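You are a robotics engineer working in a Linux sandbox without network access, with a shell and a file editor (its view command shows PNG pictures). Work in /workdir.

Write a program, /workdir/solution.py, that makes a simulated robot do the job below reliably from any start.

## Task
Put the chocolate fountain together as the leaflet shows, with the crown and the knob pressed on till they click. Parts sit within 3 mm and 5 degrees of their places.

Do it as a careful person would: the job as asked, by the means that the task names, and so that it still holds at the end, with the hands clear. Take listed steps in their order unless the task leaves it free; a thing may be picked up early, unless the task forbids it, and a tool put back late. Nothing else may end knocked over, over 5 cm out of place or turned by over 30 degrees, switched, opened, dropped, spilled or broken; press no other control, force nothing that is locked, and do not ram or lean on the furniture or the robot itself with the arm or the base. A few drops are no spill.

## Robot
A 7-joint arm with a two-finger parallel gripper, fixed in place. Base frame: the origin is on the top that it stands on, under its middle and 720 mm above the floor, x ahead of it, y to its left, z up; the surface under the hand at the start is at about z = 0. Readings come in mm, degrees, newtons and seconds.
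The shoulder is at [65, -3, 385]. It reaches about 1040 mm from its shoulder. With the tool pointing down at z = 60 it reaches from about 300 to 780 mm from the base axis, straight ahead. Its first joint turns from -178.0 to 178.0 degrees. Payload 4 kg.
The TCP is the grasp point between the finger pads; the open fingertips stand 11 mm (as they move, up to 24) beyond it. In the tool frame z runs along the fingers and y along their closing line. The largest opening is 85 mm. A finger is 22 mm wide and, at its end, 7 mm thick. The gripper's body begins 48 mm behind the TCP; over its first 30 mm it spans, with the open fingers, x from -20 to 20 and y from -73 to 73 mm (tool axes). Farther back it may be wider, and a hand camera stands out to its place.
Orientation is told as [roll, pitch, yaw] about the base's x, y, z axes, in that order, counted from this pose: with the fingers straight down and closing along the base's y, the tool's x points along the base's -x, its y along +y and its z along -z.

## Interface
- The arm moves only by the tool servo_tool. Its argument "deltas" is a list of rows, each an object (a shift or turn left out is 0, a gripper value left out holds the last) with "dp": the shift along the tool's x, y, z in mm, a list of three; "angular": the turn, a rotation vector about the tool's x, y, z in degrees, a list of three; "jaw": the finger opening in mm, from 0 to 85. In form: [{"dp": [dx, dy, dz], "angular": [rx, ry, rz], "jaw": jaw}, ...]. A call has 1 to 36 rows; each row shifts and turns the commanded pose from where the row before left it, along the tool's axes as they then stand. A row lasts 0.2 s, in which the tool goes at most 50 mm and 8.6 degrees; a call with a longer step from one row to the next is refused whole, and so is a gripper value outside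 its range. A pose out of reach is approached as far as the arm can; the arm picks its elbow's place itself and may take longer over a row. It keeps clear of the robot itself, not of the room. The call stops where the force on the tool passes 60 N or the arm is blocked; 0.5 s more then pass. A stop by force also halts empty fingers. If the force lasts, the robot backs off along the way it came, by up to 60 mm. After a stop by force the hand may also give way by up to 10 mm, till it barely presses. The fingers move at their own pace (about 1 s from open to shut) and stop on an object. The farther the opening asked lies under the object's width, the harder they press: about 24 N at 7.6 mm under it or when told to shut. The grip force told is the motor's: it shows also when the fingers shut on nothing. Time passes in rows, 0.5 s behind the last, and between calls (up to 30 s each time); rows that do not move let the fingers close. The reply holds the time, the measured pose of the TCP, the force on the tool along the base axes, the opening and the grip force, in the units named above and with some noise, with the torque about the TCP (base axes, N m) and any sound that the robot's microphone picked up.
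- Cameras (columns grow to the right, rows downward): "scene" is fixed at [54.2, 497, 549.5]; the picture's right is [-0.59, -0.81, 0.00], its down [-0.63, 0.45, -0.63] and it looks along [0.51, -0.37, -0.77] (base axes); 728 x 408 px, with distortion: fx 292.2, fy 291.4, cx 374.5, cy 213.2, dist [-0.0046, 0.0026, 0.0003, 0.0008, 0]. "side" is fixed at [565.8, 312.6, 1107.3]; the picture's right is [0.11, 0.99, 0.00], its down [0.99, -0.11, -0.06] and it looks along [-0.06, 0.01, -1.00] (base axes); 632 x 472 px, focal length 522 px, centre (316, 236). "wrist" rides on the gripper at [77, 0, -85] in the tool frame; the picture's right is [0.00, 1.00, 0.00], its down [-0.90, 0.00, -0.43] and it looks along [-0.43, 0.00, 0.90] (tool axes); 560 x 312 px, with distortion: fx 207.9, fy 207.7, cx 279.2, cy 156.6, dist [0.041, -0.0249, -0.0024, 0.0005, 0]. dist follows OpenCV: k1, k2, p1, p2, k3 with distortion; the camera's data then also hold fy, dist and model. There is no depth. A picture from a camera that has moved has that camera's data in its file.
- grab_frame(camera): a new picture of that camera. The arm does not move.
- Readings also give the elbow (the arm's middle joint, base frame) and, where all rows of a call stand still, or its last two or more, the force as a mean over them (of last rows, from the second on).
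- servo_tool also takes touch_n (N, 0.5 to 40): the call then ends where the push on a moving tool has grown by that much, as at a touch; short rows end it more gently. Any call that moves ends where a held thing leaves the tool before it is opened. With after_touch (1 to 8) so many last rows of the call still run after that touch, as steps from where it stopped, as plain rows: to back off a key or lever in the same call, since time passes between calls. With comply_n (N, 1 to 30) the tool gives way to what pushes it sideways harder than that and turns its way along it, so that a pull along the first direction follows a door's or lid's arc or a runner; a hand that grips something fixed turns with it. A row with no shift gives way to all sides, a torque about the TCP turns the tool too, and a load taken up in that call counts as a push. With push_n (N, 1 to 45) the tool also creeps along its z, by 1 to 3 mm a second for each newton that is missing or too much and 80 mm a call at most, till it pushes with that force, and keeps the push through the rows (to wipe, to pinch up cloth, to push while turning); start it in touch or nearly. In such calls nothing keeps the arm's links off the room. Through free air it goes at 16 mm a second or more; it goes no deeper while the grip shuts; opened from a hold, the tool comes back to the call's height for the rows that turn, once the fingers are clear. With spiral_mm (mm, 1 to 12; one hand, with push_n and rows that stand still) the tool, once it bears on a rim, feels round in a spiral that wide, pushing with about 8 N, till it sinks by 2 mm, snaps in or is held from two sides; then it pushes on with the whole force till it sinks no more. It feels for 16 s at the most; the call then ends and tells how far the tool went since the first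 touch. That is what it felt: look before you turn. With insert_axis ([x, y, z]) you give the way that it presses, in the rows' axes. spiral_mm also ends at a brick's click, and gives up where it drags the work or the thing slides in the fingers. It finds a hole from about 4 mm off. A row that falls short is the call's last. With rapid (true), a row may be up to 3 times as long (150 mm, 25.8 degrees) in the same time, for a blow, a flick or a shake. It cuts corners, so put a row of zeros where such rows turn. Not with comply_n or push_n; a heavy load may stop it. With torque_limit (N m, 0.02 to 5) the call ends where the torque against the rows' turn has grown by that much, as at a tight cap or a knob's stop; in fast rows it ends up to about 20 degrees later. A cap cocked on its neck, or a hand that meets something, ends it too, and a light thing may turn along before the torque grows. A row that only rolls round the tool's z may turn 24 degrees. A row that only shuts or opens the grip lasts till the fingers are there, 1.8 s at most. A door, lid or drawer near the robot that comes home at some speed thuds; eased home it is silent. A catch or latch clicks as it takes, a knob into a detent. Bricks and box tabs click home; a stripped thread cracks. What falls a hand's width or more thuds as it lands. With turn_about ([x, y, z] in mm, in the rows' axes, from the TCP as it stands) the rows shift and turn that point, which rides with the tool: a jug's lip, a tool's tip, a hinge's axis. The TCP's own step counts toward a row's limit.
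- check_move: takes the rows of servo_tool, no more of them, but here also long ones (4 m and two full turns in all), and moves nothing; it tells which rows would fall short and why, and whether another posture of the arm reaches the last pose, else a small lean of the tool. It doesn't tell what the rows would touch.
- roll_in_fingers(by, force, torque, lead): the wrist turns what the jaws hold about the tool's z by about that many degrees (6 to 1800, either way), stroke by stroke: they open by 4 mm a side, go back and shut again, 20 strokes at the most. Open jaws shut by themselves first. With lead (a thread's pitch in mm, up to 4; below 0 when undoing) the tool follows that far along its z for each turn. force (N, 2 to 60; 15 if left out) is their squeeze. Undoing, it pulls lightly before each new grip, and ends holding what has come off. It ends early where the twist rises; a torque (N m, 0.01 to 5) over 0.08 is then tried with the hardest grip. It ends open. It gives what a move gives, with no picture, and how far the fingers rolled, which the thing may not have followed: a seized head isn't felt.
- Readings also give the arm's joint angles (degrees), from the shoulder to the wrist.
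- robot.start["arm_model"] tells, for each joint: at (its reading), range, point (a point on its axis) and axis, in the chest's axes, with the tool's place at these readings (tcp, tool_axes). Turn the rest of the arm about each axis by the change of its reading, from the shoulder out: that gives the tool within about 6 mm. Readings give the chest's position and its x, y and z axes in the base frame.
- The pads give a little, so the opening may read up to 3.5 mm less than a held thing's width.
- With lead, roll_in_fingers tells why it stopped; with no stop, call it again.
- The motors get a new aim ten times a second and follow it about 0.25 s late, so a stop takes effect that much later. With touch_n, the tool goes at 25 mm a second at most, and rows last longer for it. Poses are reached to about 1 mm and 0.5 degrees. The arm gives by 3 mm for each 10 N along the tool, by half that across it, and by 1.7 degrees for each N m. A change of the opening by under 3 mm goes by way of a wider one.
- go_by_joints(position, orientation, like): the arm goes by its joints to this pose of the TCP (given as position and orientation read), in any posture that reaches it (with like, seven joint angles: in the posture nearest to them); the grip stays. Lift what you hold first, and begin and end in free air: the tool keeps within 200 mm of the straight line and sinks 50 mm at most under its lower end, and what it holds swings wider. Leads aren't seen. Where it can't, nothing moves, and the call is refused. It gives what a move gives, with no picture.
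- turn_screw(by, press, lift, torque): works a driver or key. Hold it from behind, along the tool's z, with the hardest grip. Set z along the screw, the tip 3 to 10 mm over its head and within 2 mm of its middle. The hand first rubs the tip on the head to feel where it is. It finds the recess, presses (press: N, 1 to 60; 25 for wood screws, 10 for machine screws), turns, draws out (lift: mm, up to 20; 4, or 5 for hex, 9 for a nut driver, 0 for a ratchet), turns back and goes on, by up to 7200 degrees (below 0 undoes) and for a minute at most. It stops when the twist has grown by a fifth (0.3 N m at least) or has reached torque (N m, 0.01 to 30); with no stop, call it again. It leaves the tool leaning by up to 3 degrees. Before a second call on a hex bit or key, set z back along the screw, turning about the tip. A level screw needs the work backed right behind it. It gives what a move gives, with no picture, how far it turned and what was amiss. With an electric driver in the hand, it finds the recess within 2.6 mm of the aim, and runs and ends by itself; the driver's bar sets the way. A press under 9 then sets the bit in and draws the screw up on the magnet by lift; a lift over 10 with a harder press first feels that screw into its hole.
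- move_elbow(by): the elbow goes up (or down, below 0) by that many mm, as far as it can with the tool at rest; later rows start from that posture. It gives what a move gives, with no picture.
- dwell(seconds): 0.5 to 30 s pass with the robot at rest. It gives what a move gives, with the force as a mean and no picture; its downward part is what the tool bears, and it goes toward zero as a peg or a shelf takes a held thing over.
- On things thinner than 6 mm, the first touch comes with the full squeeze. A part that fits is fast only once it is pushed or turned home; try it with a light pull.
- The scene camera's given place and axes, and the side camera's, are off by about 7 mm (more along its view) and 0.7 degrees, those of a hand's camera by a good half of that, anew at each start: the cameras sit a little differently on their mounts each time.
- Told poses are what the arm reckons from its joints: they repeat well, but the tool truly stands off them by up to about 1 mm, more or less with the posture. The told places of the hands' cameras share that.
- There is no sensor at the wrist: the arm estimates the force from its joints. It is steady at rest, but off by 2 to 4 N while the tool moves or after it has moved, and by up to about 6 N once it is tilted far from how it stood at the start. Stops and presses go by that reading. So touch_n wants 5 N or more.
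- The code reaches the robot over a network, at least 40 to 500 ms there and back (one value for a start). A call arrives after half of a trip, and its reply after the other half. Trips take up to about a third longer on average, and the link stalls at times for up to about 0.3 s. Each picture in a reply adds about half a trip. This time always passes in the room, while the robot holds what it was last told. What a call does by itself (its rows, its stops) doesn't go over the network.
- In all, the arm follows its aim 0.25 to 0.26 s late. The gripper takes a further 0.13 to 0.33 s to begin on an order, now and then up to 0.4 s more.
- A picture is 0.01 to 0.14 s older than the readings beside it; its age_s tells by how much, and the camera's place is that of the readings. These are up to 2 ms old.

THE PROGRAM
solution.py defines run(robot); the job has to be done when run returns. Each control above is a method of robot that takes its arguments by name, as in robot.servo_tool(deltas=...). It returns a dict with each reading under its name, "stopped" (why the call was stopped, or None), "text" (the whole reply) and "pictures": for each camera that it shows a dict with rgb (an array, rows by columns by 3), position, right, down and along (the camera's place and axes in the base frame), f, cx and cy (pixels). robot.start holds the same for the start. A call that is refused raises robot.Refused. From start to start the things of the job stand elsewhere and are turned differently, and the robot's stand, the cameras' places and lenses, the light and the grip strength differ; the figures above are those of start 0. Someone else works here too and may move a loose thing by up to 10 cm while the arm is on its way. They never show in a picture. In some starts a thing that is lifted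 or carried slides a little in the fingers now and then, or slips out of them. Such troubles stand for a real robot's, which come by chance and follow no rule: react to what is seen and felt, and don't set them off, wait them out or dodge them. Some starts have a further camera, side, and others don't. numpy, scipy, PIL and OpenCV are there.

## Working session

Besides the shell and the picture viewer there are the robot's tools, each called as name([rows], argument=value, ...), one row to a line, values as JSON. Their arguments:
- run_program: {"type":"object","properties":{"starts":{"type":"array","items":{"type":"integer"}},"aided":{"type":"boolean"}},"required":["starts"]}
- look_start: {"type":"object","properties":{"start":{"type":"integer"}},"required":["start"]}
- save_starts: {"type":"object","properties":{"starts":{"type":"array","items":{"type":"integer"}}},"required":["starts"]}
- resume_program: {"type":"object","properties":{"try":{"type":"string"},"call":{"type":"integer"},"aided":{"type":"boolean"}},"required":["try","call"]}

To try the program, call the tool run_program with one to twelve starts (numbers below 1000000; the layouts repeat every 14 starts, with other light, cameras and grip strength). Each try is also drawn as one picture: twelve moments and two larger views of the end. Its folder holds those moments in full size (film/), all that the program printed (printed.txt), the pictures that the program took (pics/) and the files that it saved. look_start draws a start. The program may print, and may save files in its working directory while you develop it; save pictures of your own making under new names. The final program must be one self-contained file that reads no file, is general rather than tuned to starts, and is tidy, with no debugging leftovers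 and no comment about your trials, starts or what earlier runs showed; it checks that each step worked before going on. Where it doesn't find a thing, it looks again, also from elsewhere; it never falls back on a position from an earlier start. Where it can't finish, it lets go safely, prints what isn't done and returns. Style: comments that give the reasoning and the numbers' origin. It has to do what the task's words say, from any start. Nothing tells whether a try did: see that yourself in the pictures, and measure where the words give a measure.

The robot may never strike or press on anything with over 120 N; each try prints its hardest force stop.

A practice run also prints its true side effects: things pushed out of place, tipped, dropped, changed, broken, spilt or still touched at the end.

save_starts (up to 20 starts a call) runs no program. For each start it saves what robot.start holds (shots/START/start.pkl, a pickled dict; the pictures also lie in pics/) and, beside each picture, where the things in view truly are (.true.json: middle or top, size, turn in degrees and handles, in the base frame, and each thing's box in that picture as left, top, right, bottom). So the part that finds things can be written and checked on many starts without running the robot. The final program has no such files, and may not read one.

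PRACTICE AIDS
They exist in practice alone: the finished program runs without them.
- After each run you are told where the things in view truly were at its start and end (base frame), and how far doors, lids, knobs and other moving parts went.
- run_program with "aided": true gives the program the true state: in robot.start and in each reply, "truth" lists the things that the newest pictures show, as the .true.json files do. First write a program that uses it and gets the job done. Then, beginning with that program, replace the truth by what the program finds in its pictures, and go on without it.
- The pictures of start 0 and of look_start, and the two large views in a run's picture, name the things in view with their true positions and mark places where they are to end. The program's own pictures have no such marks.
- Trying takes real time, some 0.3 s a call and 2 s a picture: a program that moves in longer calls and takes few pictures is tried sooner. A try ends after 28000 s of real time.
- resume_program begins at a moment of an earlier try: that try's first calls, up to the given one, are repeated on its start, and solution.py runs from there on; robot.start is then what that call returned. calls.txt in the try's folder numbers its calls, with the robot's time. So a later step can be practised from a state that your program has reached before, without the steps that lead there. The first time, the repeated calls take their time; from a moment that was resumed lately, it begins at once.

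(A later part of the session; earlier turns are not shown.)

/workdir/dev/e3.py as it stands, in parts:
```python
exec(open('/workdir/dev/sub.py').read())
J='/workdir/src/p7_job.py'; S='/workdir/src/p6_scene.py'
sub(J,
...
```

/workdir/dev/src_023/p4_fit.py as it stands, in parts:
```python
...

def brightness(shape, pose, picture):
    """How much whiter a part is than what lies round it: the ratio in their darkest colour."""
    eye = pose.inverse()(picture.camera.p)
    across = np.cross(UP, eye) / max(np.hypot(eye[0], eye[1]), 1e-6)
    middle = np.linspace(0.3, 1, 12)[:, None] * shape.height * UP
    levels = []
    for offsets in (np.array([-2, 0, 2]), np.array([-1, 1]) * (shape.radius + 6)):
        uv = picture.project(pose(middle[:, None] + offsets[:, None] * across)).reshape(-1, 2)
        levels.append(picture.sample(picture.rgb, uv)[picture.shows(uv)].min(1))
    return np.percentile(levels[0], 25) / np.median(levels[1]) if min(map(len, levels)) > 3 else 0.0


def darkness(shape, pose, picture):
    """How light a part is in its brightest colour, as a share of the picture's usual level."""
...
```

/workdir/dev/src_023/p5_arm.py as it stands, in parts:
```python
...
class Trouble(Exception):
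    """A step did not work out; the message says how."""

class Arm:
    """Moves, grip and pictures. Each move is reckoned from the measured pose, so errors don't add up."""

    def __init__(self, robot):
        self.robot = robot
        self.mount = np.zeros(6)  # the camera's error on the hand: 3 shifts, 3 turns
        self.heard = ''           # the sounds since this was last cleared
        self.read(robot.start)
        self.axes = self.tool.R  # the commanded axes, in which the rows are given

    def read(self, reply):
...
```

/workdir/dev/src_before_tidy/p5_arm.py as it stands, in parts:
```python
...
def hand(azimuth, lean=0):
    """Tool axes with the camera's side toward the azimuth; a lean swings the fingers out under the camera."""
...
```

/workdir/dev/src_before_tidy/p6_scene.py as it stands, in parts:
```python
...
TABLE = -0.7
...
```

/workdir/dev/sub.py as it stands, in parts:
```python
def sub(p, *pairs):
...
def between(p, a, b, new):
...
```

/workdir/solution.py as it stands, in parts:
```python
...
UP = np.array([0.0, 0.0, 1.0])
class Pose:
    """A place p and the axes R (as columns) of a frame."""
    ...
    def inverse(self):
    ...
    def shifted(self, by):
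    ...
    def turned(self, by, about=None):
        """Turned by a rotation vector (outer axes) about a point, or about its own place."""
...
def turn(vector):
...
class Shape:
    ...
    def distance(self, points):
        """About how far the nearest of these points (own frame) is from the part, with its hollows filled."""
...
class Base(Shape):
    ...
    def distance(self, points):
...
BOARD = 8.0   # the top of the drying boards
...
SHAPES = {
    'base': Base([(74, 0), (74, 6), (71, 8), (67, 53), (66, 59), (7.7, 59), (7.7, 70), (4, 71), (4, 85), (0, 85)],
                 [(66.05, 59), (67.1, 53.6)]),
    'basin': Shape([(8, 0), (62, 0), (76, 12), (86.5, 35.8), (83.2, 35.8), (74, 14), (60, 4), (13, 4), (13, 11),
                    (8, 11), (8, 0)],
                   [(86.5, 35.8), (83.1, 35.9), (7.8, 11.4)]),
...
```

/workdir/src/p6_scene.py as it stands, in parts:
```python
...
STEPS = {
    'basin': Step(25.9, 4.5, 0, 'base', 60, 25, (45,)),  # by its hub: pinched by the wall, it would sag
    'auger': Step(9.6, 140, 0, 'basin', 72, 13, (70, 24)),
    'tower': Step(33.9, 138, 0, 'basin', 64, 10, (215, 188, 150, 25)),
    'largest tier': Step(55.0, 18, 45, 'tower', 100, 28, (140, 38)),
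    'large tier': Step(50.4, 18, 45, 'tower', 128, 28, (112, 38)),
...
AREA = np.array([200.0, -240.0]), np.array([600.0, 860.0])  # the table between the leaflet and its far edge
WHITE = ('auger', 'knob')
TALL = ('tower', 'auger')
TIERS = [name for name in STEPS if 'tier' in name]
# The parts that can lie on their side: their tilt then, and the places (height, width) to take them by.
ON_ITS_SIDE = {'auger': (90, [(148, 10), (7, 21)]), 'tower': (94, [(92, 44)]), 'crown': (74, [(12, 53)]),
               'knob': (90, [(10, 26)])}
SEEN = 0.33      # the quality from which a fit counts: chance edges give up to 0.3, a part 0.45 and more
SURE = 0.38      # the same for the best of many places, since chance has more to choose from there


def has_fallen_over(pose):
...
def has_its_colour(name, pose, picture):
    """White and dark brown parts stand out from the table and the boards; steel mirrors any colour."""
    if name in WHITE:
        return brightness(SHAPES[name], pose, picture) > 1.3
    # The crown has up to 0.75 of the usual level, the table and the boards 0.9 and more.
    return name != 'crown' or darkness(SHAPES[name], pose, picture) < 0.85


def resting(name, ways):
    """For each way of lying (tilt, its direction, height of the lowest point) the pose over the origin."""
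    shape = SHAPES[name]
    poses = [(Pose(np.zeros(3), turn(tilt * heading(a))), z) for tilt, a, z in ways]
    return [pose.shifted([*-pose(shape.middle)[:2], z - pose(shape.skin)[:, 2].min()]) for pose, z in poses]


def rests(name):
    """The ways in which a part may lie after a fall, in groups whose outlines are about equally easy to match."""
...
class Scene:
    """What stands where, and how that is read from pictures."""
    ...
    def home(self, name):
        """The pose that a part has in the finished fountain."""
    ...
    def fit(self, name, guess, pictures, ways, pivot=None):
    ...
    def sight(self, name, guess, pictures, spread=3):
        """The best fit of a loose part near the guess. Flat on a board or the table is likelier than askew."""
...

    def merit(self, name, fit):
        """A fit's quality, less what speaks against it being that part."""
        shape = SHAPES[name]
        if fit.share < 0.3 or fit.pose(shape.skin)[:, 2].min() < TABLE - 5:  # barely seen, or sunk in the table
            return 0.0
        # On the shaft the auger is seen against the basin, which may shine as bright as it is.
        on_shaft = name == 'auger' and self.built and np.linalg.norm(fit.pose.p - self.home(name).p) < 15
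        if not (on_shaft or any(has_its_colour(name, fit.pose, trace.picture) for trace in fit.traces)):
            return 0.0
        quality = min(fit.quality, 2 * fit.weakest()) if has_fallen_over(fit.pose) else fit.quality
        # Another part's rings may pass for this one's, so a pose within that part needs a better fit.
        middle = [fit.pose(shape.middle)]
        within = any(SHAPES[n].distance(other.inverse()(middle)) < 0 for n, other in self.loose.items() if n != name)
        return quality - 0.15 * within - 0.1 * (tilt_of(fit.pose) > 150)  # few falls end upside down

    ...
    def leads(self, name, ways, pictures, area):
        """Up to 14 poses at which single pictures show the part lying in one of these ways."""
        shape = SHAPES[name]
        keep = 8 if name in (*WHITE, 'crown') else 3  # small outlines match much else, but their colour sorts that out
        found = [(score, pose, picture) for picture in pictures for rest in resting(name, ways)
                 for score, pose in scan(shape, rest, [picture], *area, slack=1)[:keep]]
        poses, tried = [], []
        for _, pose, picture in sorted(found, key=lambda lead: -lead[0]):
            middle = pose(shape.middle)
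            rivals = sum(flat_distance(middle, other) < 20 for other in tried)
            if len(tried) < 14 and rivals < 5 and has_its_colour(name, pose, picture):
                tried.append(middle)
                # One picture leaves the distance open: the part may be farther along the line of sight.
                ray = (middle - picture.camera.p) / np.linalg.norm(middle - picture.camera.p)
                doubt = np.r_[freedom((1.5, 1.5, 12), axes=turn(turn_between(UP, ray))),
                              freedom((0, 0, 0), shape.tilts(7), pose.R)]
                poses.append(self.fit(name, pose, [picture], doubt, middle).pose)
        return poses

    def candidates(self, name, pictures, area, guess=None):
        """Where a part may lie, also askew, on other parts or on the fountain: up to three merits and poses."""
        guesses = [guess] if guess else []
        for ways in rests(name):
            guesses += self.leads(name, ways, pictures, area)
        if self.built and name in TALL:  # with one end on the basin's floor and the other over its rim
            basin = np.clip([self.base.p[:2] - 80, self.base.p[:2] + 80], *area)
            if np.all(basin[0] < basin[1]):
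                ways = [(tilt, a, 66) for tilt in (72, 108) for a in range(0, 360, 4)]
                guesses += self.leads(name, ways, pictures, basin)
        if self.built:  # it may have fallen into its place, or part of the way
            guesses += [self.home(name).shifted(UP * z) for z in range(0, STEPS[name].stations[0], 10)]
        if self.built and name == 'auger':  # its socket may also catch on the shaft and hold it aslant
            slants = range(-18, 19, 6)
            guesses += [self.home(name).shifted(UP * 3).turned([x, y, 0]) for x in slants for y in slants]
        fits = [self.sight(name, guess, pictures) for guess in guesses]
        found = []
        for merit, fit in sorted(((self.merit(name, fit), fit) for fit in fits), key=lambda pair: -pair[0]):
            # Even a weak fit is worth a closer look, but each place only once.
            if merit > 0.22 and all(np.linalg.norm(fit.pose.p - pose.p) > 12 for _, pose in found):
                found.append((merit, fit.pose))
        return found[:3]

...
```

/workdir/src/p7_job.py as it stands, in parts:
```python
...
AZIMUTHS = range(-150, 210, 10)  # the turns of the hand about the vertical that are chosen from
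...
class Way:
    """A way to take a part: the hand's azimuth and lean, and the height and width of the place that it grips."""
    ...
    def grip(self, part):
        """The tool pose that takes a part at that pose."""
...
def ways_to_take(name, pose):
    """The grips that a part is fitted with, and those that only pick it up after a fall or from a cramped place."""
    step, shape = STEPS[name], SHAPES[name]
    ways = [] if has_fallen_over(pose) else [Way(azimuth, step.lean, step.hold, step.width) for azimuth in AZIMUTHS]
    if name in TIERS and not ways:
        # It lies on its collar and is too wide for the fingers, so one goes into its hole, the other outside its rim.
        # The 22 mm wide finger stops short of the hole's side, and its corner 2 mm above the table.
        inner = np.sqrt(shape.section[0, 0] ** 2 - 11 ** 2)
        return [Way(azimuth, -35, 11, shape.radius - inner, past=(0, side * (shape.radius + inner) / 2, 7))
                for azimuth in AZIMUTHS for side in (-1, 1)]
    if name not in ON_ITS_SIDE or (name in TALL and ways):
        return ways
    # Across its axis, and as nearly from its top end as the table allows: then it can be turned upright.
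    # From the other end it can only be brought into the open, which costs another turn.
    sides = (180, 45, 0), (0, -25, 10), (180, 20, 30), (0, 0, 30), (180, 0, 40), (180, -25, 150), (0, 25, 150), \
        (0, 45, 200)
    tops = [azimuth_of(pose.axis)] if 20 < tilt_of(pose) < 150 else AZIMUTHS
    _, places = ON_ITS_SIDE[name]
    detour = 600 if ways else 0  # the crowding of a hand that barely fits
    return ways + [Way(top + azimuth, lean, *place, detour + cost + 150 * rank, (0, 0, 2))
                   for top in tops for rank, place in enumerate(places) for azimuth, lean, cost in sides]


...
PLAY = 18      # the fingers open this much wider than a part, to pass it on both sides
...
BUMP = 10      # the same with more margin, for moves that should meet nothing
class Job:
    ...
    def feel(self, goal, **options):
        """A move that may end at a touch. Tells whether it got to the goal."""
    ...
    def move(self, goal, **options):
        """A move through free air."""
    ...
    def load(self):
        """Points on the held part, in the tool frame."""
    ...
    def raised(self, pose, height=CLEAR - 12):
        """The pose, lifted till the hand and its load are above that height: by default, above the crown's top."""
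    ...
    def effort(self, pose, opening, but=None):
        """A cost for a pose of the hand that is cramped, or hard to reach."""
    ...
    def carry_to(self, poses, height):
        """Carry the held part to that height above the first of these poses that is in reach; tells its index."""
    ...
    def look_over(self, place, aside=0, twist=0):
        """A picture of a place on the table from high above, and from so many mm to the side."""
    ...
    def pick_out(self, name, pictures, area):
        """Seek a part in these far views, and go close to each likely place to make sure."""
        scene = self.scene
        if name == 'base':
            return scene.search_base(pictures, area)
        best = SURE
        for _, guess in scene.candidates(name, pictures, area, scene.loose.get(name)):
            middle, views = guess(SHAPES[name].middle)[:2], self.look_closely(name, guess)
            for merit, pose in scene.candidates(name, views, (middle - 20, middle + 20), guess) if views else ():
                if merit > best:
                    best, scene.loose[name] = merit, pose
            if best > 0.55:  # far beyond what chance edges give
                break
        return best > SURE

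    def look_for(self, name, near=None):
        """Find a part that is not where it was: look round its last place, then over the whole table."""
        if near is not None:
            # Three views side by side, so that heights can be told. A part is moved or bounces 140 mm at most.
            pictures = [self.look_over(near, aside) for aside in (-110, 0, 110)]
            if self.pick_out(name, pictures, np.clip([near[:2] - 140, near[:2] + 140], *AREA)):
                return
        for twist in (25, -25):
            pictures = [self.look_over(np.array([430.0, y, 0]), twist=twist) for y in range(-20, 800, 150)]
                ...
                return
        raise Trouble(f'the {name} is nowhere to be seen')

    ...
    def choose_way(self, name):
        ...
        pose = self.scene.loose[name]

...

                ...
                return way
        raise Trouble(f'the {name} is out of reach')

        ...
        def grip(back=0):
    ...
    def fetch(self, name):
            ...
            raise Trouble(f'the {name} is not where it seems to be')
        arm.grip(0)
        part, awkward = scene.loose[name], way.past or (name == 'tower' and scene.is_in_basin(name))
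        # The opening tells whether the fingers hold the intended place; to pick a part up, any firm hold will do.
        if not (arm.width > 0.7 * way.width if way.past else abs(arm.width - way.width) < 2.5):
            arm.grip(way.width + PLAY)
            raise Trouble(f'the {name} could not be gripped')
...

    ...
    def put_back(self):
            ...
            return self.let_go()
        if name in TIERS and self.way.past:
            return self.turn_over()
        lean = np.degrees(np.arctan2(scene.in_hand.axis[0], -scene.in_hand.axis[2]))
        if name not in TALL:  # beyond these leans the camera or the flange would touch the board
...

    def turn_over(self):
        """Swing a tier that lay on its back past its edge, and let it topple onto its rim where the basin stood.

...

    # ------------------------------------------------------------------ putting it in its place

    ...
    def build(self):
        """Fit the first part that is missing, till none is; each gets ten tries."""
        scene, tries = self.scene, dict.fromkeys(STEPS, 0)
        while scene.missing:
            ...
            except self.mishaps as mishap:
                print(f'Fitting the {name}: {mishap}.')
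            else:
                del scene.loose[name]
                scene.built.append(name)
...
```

View /workdir/v/a.png

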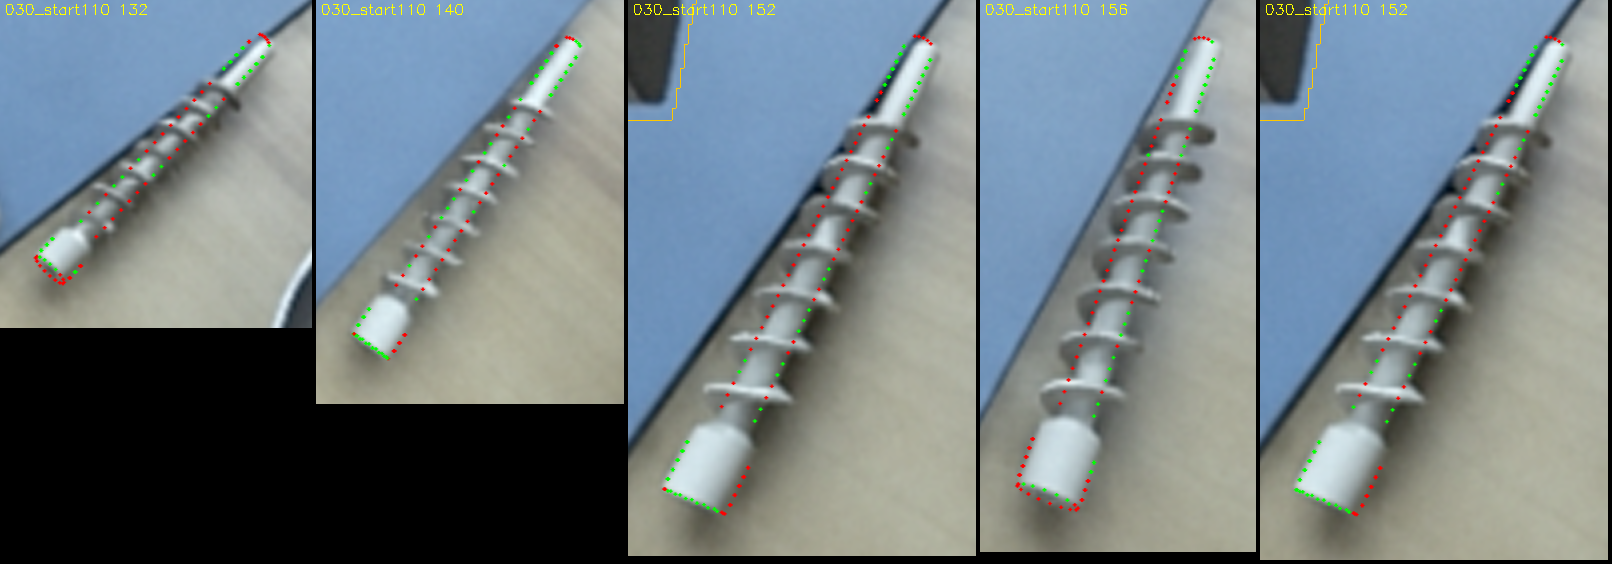

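```bash
cd /workdir; grep -E "PICKED|grip 0|TAKEN|TROUBLE" runs/030_start111/log.txt | tail -28 | cut -c1-170; grep -E "PICKED tower|CANDIDATES tower" runs/030_start114/log.txt | tail -22 | cut -c1-200 | head -14; grep -n "TAKEN large tier\|grip 85\|grip 0" runs/030_start117/log.txt | cut -c1-120 | sed -n 6,16p; sed -n 322,335p runs/030_start117/calls.txt | cut -c1-150; grep -n -m3 "grip 0" runs/030_start115/log.txt | head -0; grep "grip 0" runs/030_start115/log.txt | head -6
```

```text
PICKED smallest tier True [500.2 107.2 52.5] tilt[12.0 -2.4]  TRUE[502.0 106.0] z[18.0, 62.0] yaw3.0 tilt167
  #180 grip 0 w14.3 g24.2 moved[0.2 0.6 3.5] F[-3 -2 6]
TROUBLE the smallest tier could not be gripped
PICKED smallest tier True [512.9 111.5 52.8] tilt[5.3 -14.6]  TRUE[513.0 108.0] z[15.0, 66.0] yaw-25.0 tilt164
  #209 grip 0 w15.1 g24.5 moved[-0.2 0.7 4.4] F[-2 -0 6]
TROUBLE the smallest tier could not be gripped
PICKED smallest tier True [514.9 113.1 53.1] tilt[7.3 -10.0]  TRUE[515.0 111.0] z[18.0, 62.0] yaw-34.0 tilt167
  #239 grip 0 w15.7 g23.2 moved[0.7 1.1 4.0] F[-3 1 6]
TROUBLE the smallest tier slipped out of the fingers
PICKED smallest tier True [515.4 116.3 53.8] tilt[11.1 -18.4]  TRUE[517.0 112.0] z[13.0, 71.0] yaw-35.0 tilt158
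  #270 grip 0 w12.3 g23.8 moved[1.2 0.3 4.6] F[-2 -1 8]
TROUBLE the smallest tier could not be gripped
PICKED smallest tier True [519.5 115.8 54.1] tilt[14.2 -21.0]  TRUE[522.0 111.0] z[12.0, 73.0] yaw-38.0 tilt154
  #300 grip 0 w11.5 g23.6 moved[-1.3 0.8 2.3] F[-3 -2 5]
TROUBLE the smallest tier could not be gripped
PICKED smallest tier True [522.2 114.4 54.9] tilt[9.2 -27.1]  TRUE[523.0 108.0] z[9.0, 78.0] yaw-47.0 tilt150
  #347 grip 0 w11.5 g23.7 moved[0.3 0.3 3.0] F[-1 -1 5]
TROUBLE the smallest tier could not be gripped
PICKED smallest tier True [527.3 110.9 55.7] tilt[9.9 -30.9]  TRUE[528.0 104.0] z[8.0, 81.0] yaw-51.0 tilt146
  #377 grip 0 w13.2 g23.6 moved[0.3 0.9 3.1] F[-3 -1 4]
TROUBLE the smallest tier could not be gripped
PICKED smallest tier True [529.9 110.3 54.0] tilt[4.7 -22.5]  TRUE[530.0 105.0] z[13.0, 72.0] yaw-60.0 tilt156
  #406 grip 0 w11.5 g23.9 moved[1.0 0.2 4.1] F[-2 -2 6]
TROUBLE the smallest tier could not be gripped
PICKED smallest tier True [532.2 107.7 53.6] tilt[0.1 -22.6]  TRUE[531.0 103.0] z[12.0, 72.0] yaw-59.0 tilt157
  #435 grip 0 w11.5 g23.5 moved[1.1 1.1 4.4] F[-2 -1 6]
TROUBLE the smallest tier could not be gripped
TROUBLE the smallest tier could not be fitted
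PICKED tower True [353.7 344.7 33.5] tilt[54.5 -16.8]  TRUE[354.0 254.0] z[-19.0, 68.0] yaw-2.0 tilt95
CANDIDATES tower ['0.22 [353.3 345.4 32.6] tilt[54.4 -16.8]']  TRUE[354.0 254.0] z[-19.0, 68.0] yaw-2.0 tilt95
CANDIDATES tower ['0.29 [353.7 346.3 32.0] tilt[54.3 -17.5]', '0.24 [342.7 364.1 28.7] tilt[52.3 -22.7]']  TRUE[354.0 254.0] z[-19.0, 68.0] yaw-2.0 tilt95
PICKED tower False [353.7 344.7 33.5] tilt[54.5 -16.8]  TRUE[354.0 254.0] z[-19.0, 68.0] yaw-2.0 tilt95
CANDIDATES tower ['0.37 [344.7 735.1 43.5] tilt[13.2 -11.2]', '0.23 [355.0 345.5 33.5] tilt[54.5 -16.8]']  TRUE[354.0 254.0] z[-19.0, 68.0] yaw-2.0 tilt95
CANDIDATES tower ['0.33 [336.7 743.4 18.8] tilt[10.4 -6.1]', '0.23 [330.2 738.0 8.1] tilt[0.0 0.0]']  TRUE[354.0 254.0] z[-19.0, 68.0] yaw-2.0 tilt95
CANDIDATES tower ['0.30 [353.8 347.1 32.2] tilt[54.2 -17.7]', '0.25 [358.6 368.3 29.9] tilt[51.3 -25.1]']  TRUE[354.0 254.0] z[-19.0, 68.0] yaw-2.0 tilt95
PICKED tower False [353.7 344.7 33.5] tilt[54.5 -16.8]  TRUE[354.0 254.0] z[-19.0, 68.0] yaw-2.0 tilt95
CANDIDATES tower ['0.26 [334.5 741.3 19.5] tilt[7.3 -7.8]', '0.25 [355.5 343.4 32.5] tilt[54.4 -16.8]']  TRUE[354.0 254.0] z[-19.0, 68.0] yaw-2.0 tilt95
CANDIDATES tower []  TRUE[354.0 254.0] z[-19.0, 68.0] yaw-2.0 tilt95
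CANDIDATES tower ['0.31 [353.6 345.5 32.1] tilt[54.3 -17.2]', '0.28 [355.5 361.3 30.9] tilt[52.6 -22.4]', '0.24 [355.8 358.1 43.3] tilt[54.2 -18.3]']  TRUE[354.0 254.0] z[-19.0, 68.0] yaw-2.0 tilt95
PICKED tower False [353.7 344.7 33.5] tilt[54.5 -16.8]  TRUE[354.0 254.0] z[-19.0, 68.0] yaw-2.0 tilt95
CANDIDATES tower []  TRUE[354.0 254.0] z[-19.0, 68.0] yaw-2.0 tilt95
PICKED tower False [353.7 344.7 33.5] tilt[54.5 -16.8]  TRUE[354.0 254.0] z[-19.0, 68.0] yaw-2.0 tilt95
464:  #267 grip 0 w34.0 g39.7 moved[-0.2 0.0 0.0] F[-4 -1 3]
532:  #297 grip 0 w50.8 g39.9 moved[0.3 0.2 0.3] F[-2 1 3]
534:TAKEN large tier Way(azimuth=60, lean=45, hold=18, width=50.4, cost=0, past=()) [-20.7 0.0 33.8] tilt[40.6 0.1]
539:  #304 grip 85 w85.2 g0.0 moved[0.3 0.0 0.2] F[-4 0 4]
576:  #334 grip 0 w30.4 g40.7 moved[-0.5 0.5 3.1] F[-5 -1 8]
614:  #364 grip 0 w30.0 g40.7 moved[-0.2 -0.2 2.6] F[-7 -1 6]
652:  #394 grip 0 w30.0 g40.9 moved[-0.6 0.1 2.7] F[-4 -1 8]
691:  #425 grip 0 w28.8 g40.5 moved[-0.1 -0.1 2.7] F[-7 -3 7]
729:  #455 grip 0 w29.6 g41.0 moved[-0.3 -0.7 3.3] F[-5 -2 9]
767:  #485 grip 0 w29.6 g37.4 moved[-0.8 -0.2 2.5] F[-6 -1 9]
805:  #515 grip 0 w30.0 g40.9 moved[-0.7 0.0 3.5] F[-4 -1 11]
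322 722.1 s servo_tool
323 729.4 s servo_tool
324 729.5 s grab_frame
325 735.3 s servo_tool
326 737.8 s go_by_joints
327 738.0 s check_move
328 740.4 s servo_tool
329 742.5 s servo_tool
330 742.6 s grab_frame
331 745.0 s servo_tool
332 746.4 s servo_tool
333 746.5 s grab_frame
334 748.4 s servo_tool
335 750.0 s servo_tool
  #38 grip 0 w26.5 g32.1 moved[-0.1 -0.1 1.2] F[-0 0 2]
  #65 grip 0 w9.9 g32.0 moved[0.2 0.1 0.2] F[-1 1 1]
  #96 grip 0 w33.5 g31.5 moved[0.0 -0.6 0.5] F[1 -1 2]
  #127 grip 0 w40.0 g31.7 moved[0.1 0.6 1.9] F[-0 -0 4]
  #163 grip 0 w17.9 g31.4 moved[-0.4 0.8 2.8] F[1 -0 7]
  #193 grip 0 w16.4 g31.3 moved[-0.7 -0.5 3.8] F[-1 1 10]
```

```bash
cd /workdir; cp -r src dev/src_030; cat > dev/e4.py <<'E'
exec(open('/workdir/dev/sub.py').read())
J='/workdir/src/p7_job.py'; S='/workdir/src/p6_scene.py'; F='/workdir/src/p4_fit.py'; A='/workdir/src/p5_arm.py'
sub(F,
('''def brightness(shape, pose, picture):
    """How much whiter a part is than what lies round it: the ratio in their darkest colour."""
''','''def brightness(shape, pose, picture, heights):
    """How much whiter a part is at these heights than what lies round it: the ratio in their darkest colour."""
'''),
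("""    middle = np.linspace(0.3, 1, 12)[:, None] * shape.height * UP
""","""    middle = heights[:, None] * UP
"""))
sub(A,
('''class Arm:
''','''class Impasse(Trouble):
    """A trouble that a further try is unlikely to mend."""


class Arm:
'''))
sub(S,
("""    if name in WHITE:
        return brightness(SHAPES[name], pose, picture) > 1.3
""","""    shape = SHAPES[name]
    if name == 'auger' and has_fallen_over(pose):  # the flights shade its core, which leaves socket and rod
        return brightness(shape, pose, picture, np.r_[3:14:3, 138:163:4]) > 1.3
    if name in WHITE:
        return brightness(shape, pose, picture, np.linspace(0.3, 1, 12) * shape.height) > 1.3
"""),
("darkness(SHAPES[name], pose, picture) < 0.85","darkness(shape, pose, picture) < 0.85"),
("""'tower': (94, [(92, 44)]), 'crown': (74, [(12, 53)]),
               'knob': (90, [(10, 26)])}""","""'tower': (94, [(92, 44), (120, 39), (25, 54)]),
               'crown': (74, [(12, 53)]), 'knob': (90, [(10, 26)])}"""),
("""SURE = 0.38      # the same for the best of many places, since chance has more to choose from there
""","""SURE = 0.38      # the same for the best of many places, since chance has more to choose from there
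CERTAIN = 0.55   # so far beyond chance that a search can end
"""),
("""    def merit(self, name, fit):
""","""    def is_in_base(self, name, pose):
        \"\"\"Whether a part's middle would be within the base, whose dark console may pass for one.\"\"\"
        middle = pose([SHAPES[name].middle])
        return self.base and middle[0, 2] < 55 and SHAPES['base'].distance(self.base.inverse()(middle)) < 4

    def merit(self, name, fit):
"""),
("""        if fit.share < 0.3 or fit.pose(shape.skin)[:, 2].min() < TABLE - 5:  # barely seen, or sunk in the table
            return 0.0
""","""        if fit.share < 0.3 or fit.pose(shape.skin)[:, 2].min() < TABLE - 5 or self.is_in_base(name, fit.pose):
            return 0.0
"""),
("""            if len(tried) < 14 and rivals < 5 and has_its_colour(name, pose, picture):
""","""            if len(tried) < 14 and rivals < 5 and has_its_colour(name, pose, picture) \\
                    and not self.is_in_base(name, pose):
"""))
between(S,"    def candidates(self, name, pictures, area, guess=None):","        found = []\n",'''    def guesses(self, name, pictures, area):
        """Groups of poses that are worth a fit, the quickly found ones first."""
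        if self.built:  # it may have fallen into its place, or part of the way
            yield [self.home(name).shifted(UP * z) for z in range(0, STEPS[name].stations[0], 10)]
        if self.built and name == 'auger':  # its socket may also catch on the shaft and hold it aslant
            slants = range(-18, 19, 6)
            yield [self.home(name).shifted(UP * 3).turned([x, y, 0]) for x in slants for y in slants]
        for ways in rests(name):
            yield self.leads(name, ways, pictures, area)
        if self.built and name in TALL:  # with one end on the basin's floor and the other over its rim
            basin = np.clip([self.base.p[:2] - 80, self.base.p[:2] + 80], *area)
            if np.all(basin[0] < basin[1]):
                yield self.leads(name, [(tilt, a, 66) for tilt in (72, 108) for a in range(0, 360, 4)], pictures, basin)

    def candidates(self, name, pictures, area, guess=None):
        """Where a part may lie, also askew, on other parts or on the fountain: up to three merits and poses."""
        fits = [self.sight(name, guess, pictures)] if guess else []
        for count, group in enumerate(self.guesses(name, pictures, area)):
            fits += [self.sight(name, pose, pictures) for pose in group]
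            if name in TALL and count and max((self.merit(name, fit) for fit in fits), default=0) > CERTAIN:
                break  # seeking them in all 90 directions takes long
''')
sub(J,
("""            if best > 0.55:  # far beyond what chance edges give
""","""            if best > CERTAIN:
"""),
("""            # Three views side by side, so that heights can be told. A part is moved or bounces 140 mm at most.
            pictures = [self.look_over(near, aside) for aside in (-110, 0, 110)]
            if self.pick_out(name, pictures, np.clip([near[:2] - 140, near[:2] + 140], *AREA)):
""","""            # Three views side by side, so that heights can be told.
            pictures = [self.look_over(near, aside) for aside in (-110, 0, 110)]
            far = 220 if name in TALL else 140  # a part is moved or bounces 140 mm at most; a tall one topples too
            if self.pick_out(name, pictures, np.clip([near[:2] - far, near[:2] + far], *AREA)):
"""),
("raise Trouble(f'the {name} is nowhere to be seen')","raise Impasse(f'the {name} is nowhere to be seen')"),
("raise Trouble(f'the {name} is out of reach')","raise Impasse(f'the {name} is out of reach')"),
("""        \"\"\"Fit the first part that is missing, till none is; each gets ten tries.\"\"\"
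""","""        \"\"\"Fit the first part that is missing, till none is. Each gets ten tries, of which an impasse uses four.\"\"\"
"""),
("""                print(f'Fitting the {name}: {mishap}.')
""","""                print(f'Fitting the {name}: {mishap}.')
                tries[name] += 3 * isinstance(mishap, Impasse)
"""),
("""        # The 22 mm wide finger stops short of the hole's side, and its corner 2 mm above the table.
""","""        # The 22 mm wide finger stops short of the hole's side, and 4 mm above the table.
"""),
("""        return [Way(azimuth, -35, 11, shape.radius - inner, past=(0, side * (shape.radius + inner) / 2, 7))
""","""        return [Way(azimuth, 0, 21, shape.radius - inner, past=(0, side * (shape.radius + inner) / 2, 0))
"""),
("""        arm.grip(0)
        part, awkward""","""        arm.grip(0)
        if name in TIERS and way.past:
            self.turn_over(name, way)
            raise Trouble(f'the {name} had to be turned over first')
        part, awkward"""),
("""        if name in TIERS and self.way.past:
            return self.turn_over()
""",""))
between(J,"    def turn_over(self):","    # ------------------------------------------------------------------ putting it in its place",'''    def turn_over(self, name, way):
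        """Stand up a tier that lies on its back, and whose wall the fingers have just pinched.

        As it is lifted, the pads swing that wall upright, which turns the tier by about 50 degrees. The hand tips
        it on by 80 and lets it topple onto its rim where the basin stood: from a tilt under 70 it falls upright.
        """
        arm, scene = self.arm, self.scene
        over = np.array([-np.sign(way.past[1]), 0, 0])  # the turn (tool axes) that raises the pinched side
        in_hand = (arm.tool.inverse() * scene.loose[name]).turned(50 * over, about=np.zeros(3))
        self.move(arm.tool.shifted(UP * 100), pace=6)  # till its far side hangs free
        if arm.width < 2:
            raise Trouble(f'the {name} could not be gripped')
        del scene.loose[name]
        scene.held, scene.in_hand, self.way, self.gripped = name, in_hand, way, arm.width
        poses = [Pose(self.rack['basin'].p, hand(azimuth) @ turn(80 * over)) for azimuth in AZIMUTHS]
        poses = sorted((self.raised(pose, BOARD + 12) for pose in poses), key=lambda p: self.effort(p, 85))
        pose = poses[self.carry_to(poses, 45)]
        self.move(pose.shifted(UP * 45), pace=25)
        self.feel(pose, pace=5, touch=BUMP)
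        scene.loose[name], scene.held = self.rack['basin'], None
        arm.grip(self.gripped + PLAY)
        self.move(arm.tool.shifted(-70 * arm.tool.axis), pace=8)  # out from under it

''')
E
python3 dev/e4.py; cat > dev/res.py <<'E'
import pickle,sys
run,n,parts=sys.argv[1],int(sys.argv[2]),sys.argv[3].split(',')
meta=pickle.load(open(f'/workdir/runs/{run}/meta.pkl','rb'))
m=[x for x in meta if x['n']<=n][-1]; first=[x for x in meta if len(x['loose'])==9 and x['base']][-1]
L=lambda t:[t[0].tolist(),t[1].tolist()]
open('/workdir/solution.py','a').write(f'''

def _resume(s):
    c = s.scene; s.arm.mount = np.array({m['mount'].tolist()}); c.base = Pose(*{L(m['base'])}); c.built = {m['built']}
    c.loose = {{n: Pose(*p) for n, p in { {k:L(v) for k,v in m['loose'].items()} }.items()}}
    s.rack = {{n: Pose(*p) for n, p in { {k:L(v) for k,v in first['loose'].items()} }.items()}}
    s.build()
Scene.missing = property(lambda c: [n for n in {parts} if n not in c.built])
Job.run = _resume
_take = Job.take_stock
def _ts(s, name):
    _S['k'] = _S.get('k', 0) + 1
    if _S['k'] > 2: raise SystemError('enough')
    _take(s, name)
Job.take_stock = _ts
''')
E
bash dev/build.sh; python3 dev/res.py 030_start117 324 "large tier"
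```

```text
1600 dev/final.py
```

resume_program(try="030_start117", call=324, aided=true)

```text
start 117: the program ran to its end; ended at 944 s after 117 calls; force stops 1, the hardest at 60 N; side effects: none; picture: runs/031_start117/film.png
truly, at the start (base frame, mm): chocolate fountain base middle [382.0, 399.0, 43.0], turned 70.0 degrees; fountain basin middle [370.0, 55.0, 27.0], turned 90.0 degrees; fountain auger middle [515.0, 33.0, 92.0], turned 90.0 degrees; fountain tower middle [515.0, -38.0, 92.0], turned 90.0 degrees; largest fountain tier middle [320.0, 602.0, 22.0], turned 90.0 degrees; large fountain tier middle [465.0, 730.0, 22.0], turned 90.0 degrees; small fountain tier middle [465.0, 592.0, 22.0], turned 90.0 degrees; smallest fountain tier middle [315.0, 742.0, 22.0], turned 90.0 degrees; fountain crown middle [515.0, 98.0, 21.0], turned 90.0 degrees; control knob middle [515.0, 165.0, 19.0], turned 90.0 degrees; blue drying board middle [415.0, 55.0, 12.0], turned 90.0 degrees; leaflet middle [90.0, 364.0, 133.0], turned 91.0 degrees; teal drying board middle [390.0, 662.0, 5.0], turned 90.0 degrees
truly, at the end (base frame, mm): chocolate fountain base middle [382.0, 399.0, 43.0], turned 70.0 degrees; fountain basin middle [351.0, 410.0, 78.0], turned 109.0 degrees; fountain auger middle [352.0, 410.0, 155.0], turned 66.0 degrees; fountain tower middle [351.0, 409.0, 147.0], turned 150.0 degrees; largest fountain tier middle [320.0, 602.0, 22.0], turned 90.0 degrees; large fountain tier middle [463.0, 726.0, 22.0], turned -16.0 degrees; small fountain tier middle [465.0, 592.0, 22.0], turned 90.0 degrees; smallest fountain tier middle [315.0, 742.0, 22.0], turned 90.0 degrees; fountain crown middle [515.0, 98.0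, 21.0], turned 90.0 degrees; control knob middle [515.0, 165.0, 19.0], turned 90.0 degrees
look_for large tier 6
Fitting the large tier: the arm was stopped: stopped in row 6: the force on the tool passed its limit at 60 N (the readings are from after the stop); the commanded pose is now the measured one.
look_for large tier 48
Fitting the large tier: the large tier is out of reach.
look_for large tier 80
Fitting the large tier: the large tier is out of reach.
Traceback (most recent call last):
  File "solution.py", line 1677, in run
    try: _run(_Rob(robot))
         ~~~~^^^^^^^^^^^^^
  File "solution.py", line 1600, in run
    Job(robot).run()
    ~~~~~~~~~~~~~~^^
  File "solution.py", line 1686, in _resume
    s.build()
    ~~~~~~~^^
  File "solution.py", line 1566, in build
    self.take_stock(name)
    ~~~~~~~~~~~~~~~^^^^^^
  File "solution.py", line 1692, in _ts
    if _S['k'] > 2: raise SystemError('enough')
                    ^^^^^^^^^^^^^^^^^^^^^^^^^^^
SystemError: enough

 | calls 117 sim 943
```

```bash
cd /workdir; cut -c1-230 runs/031_start117/log.txt | grep -vE "fit (basin|base)" | sed -n 1,95p | grep -vE "LOOK$" | head -80
```

```text
FETCH large tier
  #1 t732 step[0.0 0.0 290.3] {} p[340.7 -9.1 400.0] err[0.1 1.5 0.0] [-0.4 -0.1 0.1] F[-2 0 0] w85.2  [5 -3 6 110 1 72 11]
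  #4 t738 step[-26.6 -241.7 -141.5] {'pace': 48, 'jaw': 85} p[372.9 58.6 278.8] err[-0.5 -0.1 0.8] [0.1 -0.3 0.1] F[-2 2 -0] w85.2  [-42 21 -13 134 -55 51 146]
  #5 t741 step[0.5 0.1 -183.2] {'jaw': 68.4} p[374.2 58.2 95.3] err[0.8 -0.5 -0.3] [-0.1 0.3 -0.2] F[-2 2 -0] w68.4  [-65 70 -46 135 -68 -1 176]
      fit large tier [6] q0.08 n290 sh0.99 [377.0 67.8 3.7] tilt[0.6 -0.5] d[0.3 0.1 -4.3] TRUE[327.0 32.0] z[9.0, 34.0] yaw-62.0 tilt180
      fit large tier [6] q0.08 n283 sh0.95 [377.1 66.7 7.9] tilt[0.0 0.0] d[0.4 -1.1 -0.1] TRUE[327.0 32.0] z[9.0, 34.0] yaw-62.0 tilt180
      fit large tier [6] q0.08 n291 sh1.00 [376.9 66.3 -0.8] tilt[0.0 0.0] d[0.2 -1.5 -0.1] TRUE[327.0 32.0] z[9.0, 34.0] yaw-62.0 tilt180
LOOK_FOR large tier
  #7 t743 step[0.0 0.0 182.7] {'pace': 48} p[373.2 58.7 277.7] err[-1.0 0.5 -0.3] [-0.1 0.1 0.1] F[-3 0 2] w68.4  [-61 25 -37 133 -47 42 135]
  #8 t746 step[66.0 -90.0 0.3] {'pace': 48, 'jaw': 85} p[439.5 -31.8 278.6] err[0.3 -0.5 0.6] [0.1 -0.4 -0.1] F[-2 -1 1] w85.2  [-0 13 9 119 -9 38 28]
  #10 t747 step[-23.5 108.0 -0.6] {'pace': 48, 'jaw': 85} p[416.0 76.9 277.5] err[-0.0 0.7 -0.5] [-0.0 0.1 0.0] F[-4 -2 -0] w85.2  [17 11 6 122 -2 37 2]
  #12 t749 step[-23.1 106.9 0.5] {'pace': 48, 'jaw': 85} p[393.4 184.1 277.9] err[0.5 0.3 -0.1] [-0.0 0.1 0.0] F[-2 1 -0] w85.2  [33 13 2 119 4 38 -22]
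CANDIDATES large tier ['0.45 [328.2 32.3 33.8] tilt[-3.1 -0.2]', '0.29 [329.9 30.8 -0.7] tilt[0.0 0.0]', '0.28 [339.4 28.8 36.7] tilt[25.4 -19.9]']  TRUE[327.0 32.0] z[9.0, 34.0] yaw-62.0 tilt180
  #15 t756 step[-68.0 -106.5 0.1] {'pace': 48, 'jaw': 85} p[325.1 77.1 278.7] err[-0.3 -0.5 0.7] [0.2 0.0 -0.0] F[-4 1 1] w85.2  [21 6 6 127 -1 47 -4]
  #16 t764 step[0.3 0.5 -168.6] {'touch': 10} p[325.9 77.7 110.2] err[0.5 0.1 0.1] [-0.4 0.1 0.0] F[-2 -0 1] w85.2  [18 34 2 138 -5 8 -1]
  #18 t765 step[0.0 0.0 167.8] {'pace': 48} p[325.9 77.9 278.3] err[0.0 0.2 0.3] [0.0 -0.1 0.0] F[-2 -1 1] w85.2  [22 6 6 127 -0 47 -6]
  #19 t767 step[15.2 -89.0 -0.3] {'pace': 48, 'jaw': 85} p[341.3 -11.9 277.7] err[0.2 -0.8 -0.3] [0.2 0.1 -0.0] F[-3 0 1] w85.2  
  #20 t774 step[-0.2 0.8 -167.6] {'touch': 10} p[341.1 -11.0 110.0] err[0.0 0.1 -0.1] [0.1 0.1 -0.0] F[-1 -2 1] w85.2  [0 35 4 138 -15 8 28]
CANDIDATES large tier ['0.63 [327.1 31.8 33.1] tilt[-0.6 0.1]', '0.25 [342.8 24.2 31.6] tilt[26.0 -15.6]', '0.23 [318.0 44.6 28.3] tilt[-22.8 22.6]']  TRUE[327.0 32.0] z[9.0, 34.0] yaw-62.0 tilt180
PICKED large tier True [327.1 31.8 33.1] tilt[-0.6 0.1]  TRUE[327.0 32.0] z[9.0, 34.0] yaw-62.0 tilt180
  #22 t779 step[0.0 0.0 290.0] {} p[340.7 -10.7 400.0] err[-0.4 0.3 0.0] [-0.1 -0.2 -0.0] F[-2 1 -2] w85.2  [12 -3 14 111 1 72 12]
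  #25 t784 step[-67.1 -302.8 -141.8] {'pace': 48, 'jaw': 85} p[332.6 -3.4 278.5] err[-0.5 0.2 0.5] [0.2 0.2 -0.1] F[-2 0 0] w85.2  [14 6 17 128 -3 47 14]
  #26 t786 step[0.5 -0.2 -193.5] {'jaw': np.float64(52.00519807947448)} p[333.1 -4.3 84.7] err[-0.0 -0.7 -0.3] [-0.1 0.1 -0.1] F[-4 1 -0] w52.4  [-1 40 1 140 -21 1 32]
      fit large tier [27] q0.81 n278 sh0.89 [327.1 31.9 33.6] tilt[-0.1 0.2] d[0.1 0.1 0.5] TRUE[327.0 32.0] z[9.0, 34.0] yaw-62.0 tilt180
  #28 t790 step[0.3 0.8 -37.2] {'pace': 10, 'touch': 10} p[334.0 -2.3 47.4] err[0.6 1.2 -0.1] [-0.1 -0.1 0.4] F[-3 -2 0] w52.4  
  #29 t791 step[-0.6 -1.2 -11.9] {'pace': 5, 'touch': 10} p[332.7 -3.2 35.3] err[-0.7 0.3 -0.2] [-0.1 -0.0 -0.1] F[-2 -0 1] w52.4  
      fit large tier [30] q0.71 n287 sh0.81 [327.6 31.6 33.3] tilt[-0.2 -0.1] d[0.4 -0.2 -0.2] TRUE[327.0 32.0] z[9.0, 34.0] yaw-62.0 tilt180
      fit large tier [27, 30] q0.70 n565 sh0.90 [327.2 31.8 33.2] tilt[-0.3 0.0] d[-0.4 0.1 -0.2] TRUE[327.0 32.0] z[9.0, 34.0] yaw-62.0 tilt180
  #31 grip 0 w31.2 g40.7 moved[-0.3 0.6 2.0] F[-4 -1 4]
  #32 t797 step[0.0 0.0 100.0] {'pace': 6} p[332.9 -3.5 136.2] err[0.5 -0.9 -1.1] [-0.5 -0.2 -0.1] F[-2 -0 -2] w11.2  [6 29 8 139 -18 13 29]
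  #34 t800 step[0.0 0.0 187.3] {'pace': 18} p[332.2 -4.0 323.1] err[-0.7 -0.5 -0.4] [0.0 0.0 0.0] F[-4 1 -1] w11.2  [18 1 19 123 -0 56 12]
  #35 t806 step[18.7 413.9 -4.3] {'pace': 18, 'jaw': None} p[351.6 410.0 318.0] err[0.7 0.1 -0.8] [-0.1 -0.1 0.3] F[-8 -0 2] w11.2  [21 70 -18 54 -43 111 -141]
      STOPPED stopped in row 6: the force on the tool passed its limit at 60 N (the readings are from after the stop); the commanded pose is now the measured one
  #36 t808 step[-0.7 -0.1 -187.2] {'pace': 25} p[349.4 413.4 257.4] err[-1.5 3.5 126.6] [2.9 1.4 0.7] F[-5 -2 9] w11.2 stopped in row 6: the force on the tool passed its limit at  [22 77 -18 52 -42 110 -135]
TROUBLE the arm was stopped: stopped in row 6: the force on the tool passed its limit at 60 N (the readings are from after the stop); the commanded pose is now the measured one
PUT_BACK
  #38 t809 step[0.0 0.0 64.0] {'pace': 18} p[350.6 413.0 320.1] err[1.2 -0.4 -1.3] [-0.4 -0.4 -0.2] F[-6 -3 2] w11.2  
  #39 t814 step[113.7 288.5 -0.3] {'pace': 18, 'jaw': None} p[464.7 702.5 319.0] err[0.4 1.0 -0.8] [-0.4 -0.2 0.2] F[-5 2 -1] w11.2  [42 64 -14 35 -34 63 -105]
  #40 t822 step[-0.4 -1.0 -199.2] {'pace': 25, 'touch': 10} p[465.5 700.1 120.5] err[1.2 -1.4 0.7] [-0.0 -0.2 0.2] F[-4 -1 1] w11.2  [40 78 -18 42 -37 48 -88]
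  #41 t825 step[-1.2 1.4 -60.7] {'pace': 5, 'touch': 7} p[465.9 700.6 74.8] err[1.6 -0.9 15.0] [0.1 0.2 0.0] F[-4 -0 2] w11.2 stopped in row 13: the force on the tool changed by as much  
  #42 t826 step[0.0 0.0 2.5] {} p[465.6 700.0 76.6] err[-0.3 -0.6 -0.7] [0.0 0.0 0.0] F[-4 -1 1] w11.2  
  #43 grip 29.2 w28.8 g0.0 moved[-0.1 0.1 0.1] F[-5 -1 2]
  #44 t829 step[0.1 0.0 60.0] {'pace': 15} p[464.4 700.9 137.8] err[-1.2 0.8 1.1] [0.0 0.0 0.1] F[-5 0 2] w28.8  
  #45 t832 step[0.0 0.0 262.2] {} p[463.4 701.7 399.1] err[-1.0 0.8 -0.9] [-0.1 -0.0 -0.1] F[-3 0 2] w28.8  [43 62 -12 24 -33 73 -112]
INSPECT
  #47 t840 step[-24.6 101.7 -140.5] {'pace': 48, 'jaw': 85} p[374.9 402.0 279.9] err[-0.3 0.6 0.6] [-0.2 -0.0 -0.3] F[-3 1 0] w85.2  [58 34 9 84 -6 63 -67]
LOOK_FOR large tier
  #49 t844 step[158.8 203.5 -1.9] {'pace': 48, 'jaw': 85} p[534.6 605.2 277.6] err[0.9 -0.3 -0.4] [-0.2 0.1 -0.1] F[-3 0 0] w85.2  [41 49 -17 67 12 30 3]
  #51 t846 step[-96.5 54.7 0.4] {'pace': 48, 'jaw': 85} p[438.0 659.6 277.7] err[-0.1 -0.3 -0.3] [-0.0 0.2 0.4] F[-2 -0 -0] w85.2  [55 47 -10 71 13 28 -8]
  #53 t847 step[-95.5 54.8 0.3] {'pace': 48, 'jaw': 85} p[342.0 714.9 278.2] err[-0.5 0.5 0.2] [0.0 -0.2 -0.0] F[-2 2 -1] w85.2  [70 48 -2 68 15 30 -21]
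CANDIDATES large tier ['0.49 [462.6 725.0 34.5] tilt[-3.8 -3.8]', '0.38 [337.1 612.4 60.3] tilt[1.5 -1.0]', '0.31 [333.4 601.5 24.1] tilt[-14.4 16.1]']  TRUE[463.0 726.0] z[9.0, 34.0] yaw-106.0 tilt180
  #56 t854 step[64.6 3.8 -0.2] {'pace': 48, 'jaw': 85} p[407.2 717.8 278.4] err[0.6 -0.9 0.4] [0.4 0.0 -0.1] F[-2 -1 1] w85.2  
  #57 t860 step[-0.6 0.9 -148.5] {'touch': 10} p[406.4 719.3 129.7] err[-0.2 0.6 -0.2] [-0.2 0.1 -0.1] F[-4 -0 2] w85.2  [64 67 -2 49 7 39 -9]
  #59 t862 step[0.0 0.0 148.3] {'pace': 48} p[406.6 719.1 277.8] err[0.2 -0.2 -0.2] [0.0 0.0 0.0] F[-4 2 -1] w85.2  [64 58 -3 40 6 57 -7]
  #60 t864 step[78.0 -45.4 0.2] {'pace': 48, 'jaw': 85} p[484.7 673.6 277.6] err[0.1 -0.1 -0.4] [-0.2 0.1 -0.1] F[-3 0 1] w85.2  
  #61 t870 step[-0.1 0.1 -147.7] {'touch': 10} p[484.4 674.4 130.3] err[-0.2 0.7 0.4] [0.1 -0.3 0.3] F[-4 0 1] w85.2  [55 67 -5 51 5 38 0]
CANDIDATES large tier ['0.56 [463.3 726.0 33.7] tilt[-0.1 -0.1]', '0.28 [474.1 728.4 40.9] tilt[19.6 16.5]', '0.26 [448.9 726.8 32.8] tilt[-33.1 -3.5]']  TRUE[463.0 726.0] z[9.0, 34.0] yaw-106.0 tilt180
PICKED large tier True [463.3 726.0 33.7] tilt[-0.1 -0.1]  TRUE[463.0 726.0] z[9.0, 34.0] yaw-106.0 tilt180
FETCH large tier
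  #63 t875 step[0.0 0.0 269.7] {} p[484.3 673.8 400.2] err[-0.1 -0.6 0.2] [-0.1 0.0 -0.0] F[-2 0 -0] w85.2  [56 59 -6 16 4 80 2]
  NOT IN REACH
  NOT IN REACH
  NOT IN REACH
  NOT IN REACH
  NOT IN REACH
  NOT IN REACH
  NOT IN REACH
  NOT IN REACH
  NOT IN REACH
  NOT IN REACH
  NOT IN REACH
  NOT IN REACH
TROUBLE the large tier is out of reach
  #77 t881 step[0.0 0.0 0.0] {} p[400.1 300.1 420.5] err[0.0 0.4 -0.3] [0.0 0.0 0.0] F[-3 -0 2] w85.2  
INSPECT
  #79 t884 step[-24.9 100.8 -141.2] {'pace': 48, 'jaw': 85} p[374.5 401.1 278.9] err[-0.7 0.2 -0.4] [-0.0 0.2 0.1] F[-2 -1 1] w85.2  [57 34 8 85 -5 62 -67]
LOOK_FOR large tier
  #81 t888 step[147.7 204.0 -0.9] {'pace': 48, 'jaw': 85} p[522.3 604.7 278.4] err[0.1 -0.4 0.4] [0.0 -0.0 -0.2] F[-2 -1 -0] w85.2  [41 48 -17 70 12 29 3]
  #83 t890 step[-96.4 53.7 -0.4] {'pace': 48, 'jaw': 85} p[426.3 659.0 276.6] err[0.4 0.6 -1.4] [0.1 0.0 0.2] F[-3 1 1] w85.2  [56 46 -10 73 14 27 -9]
```

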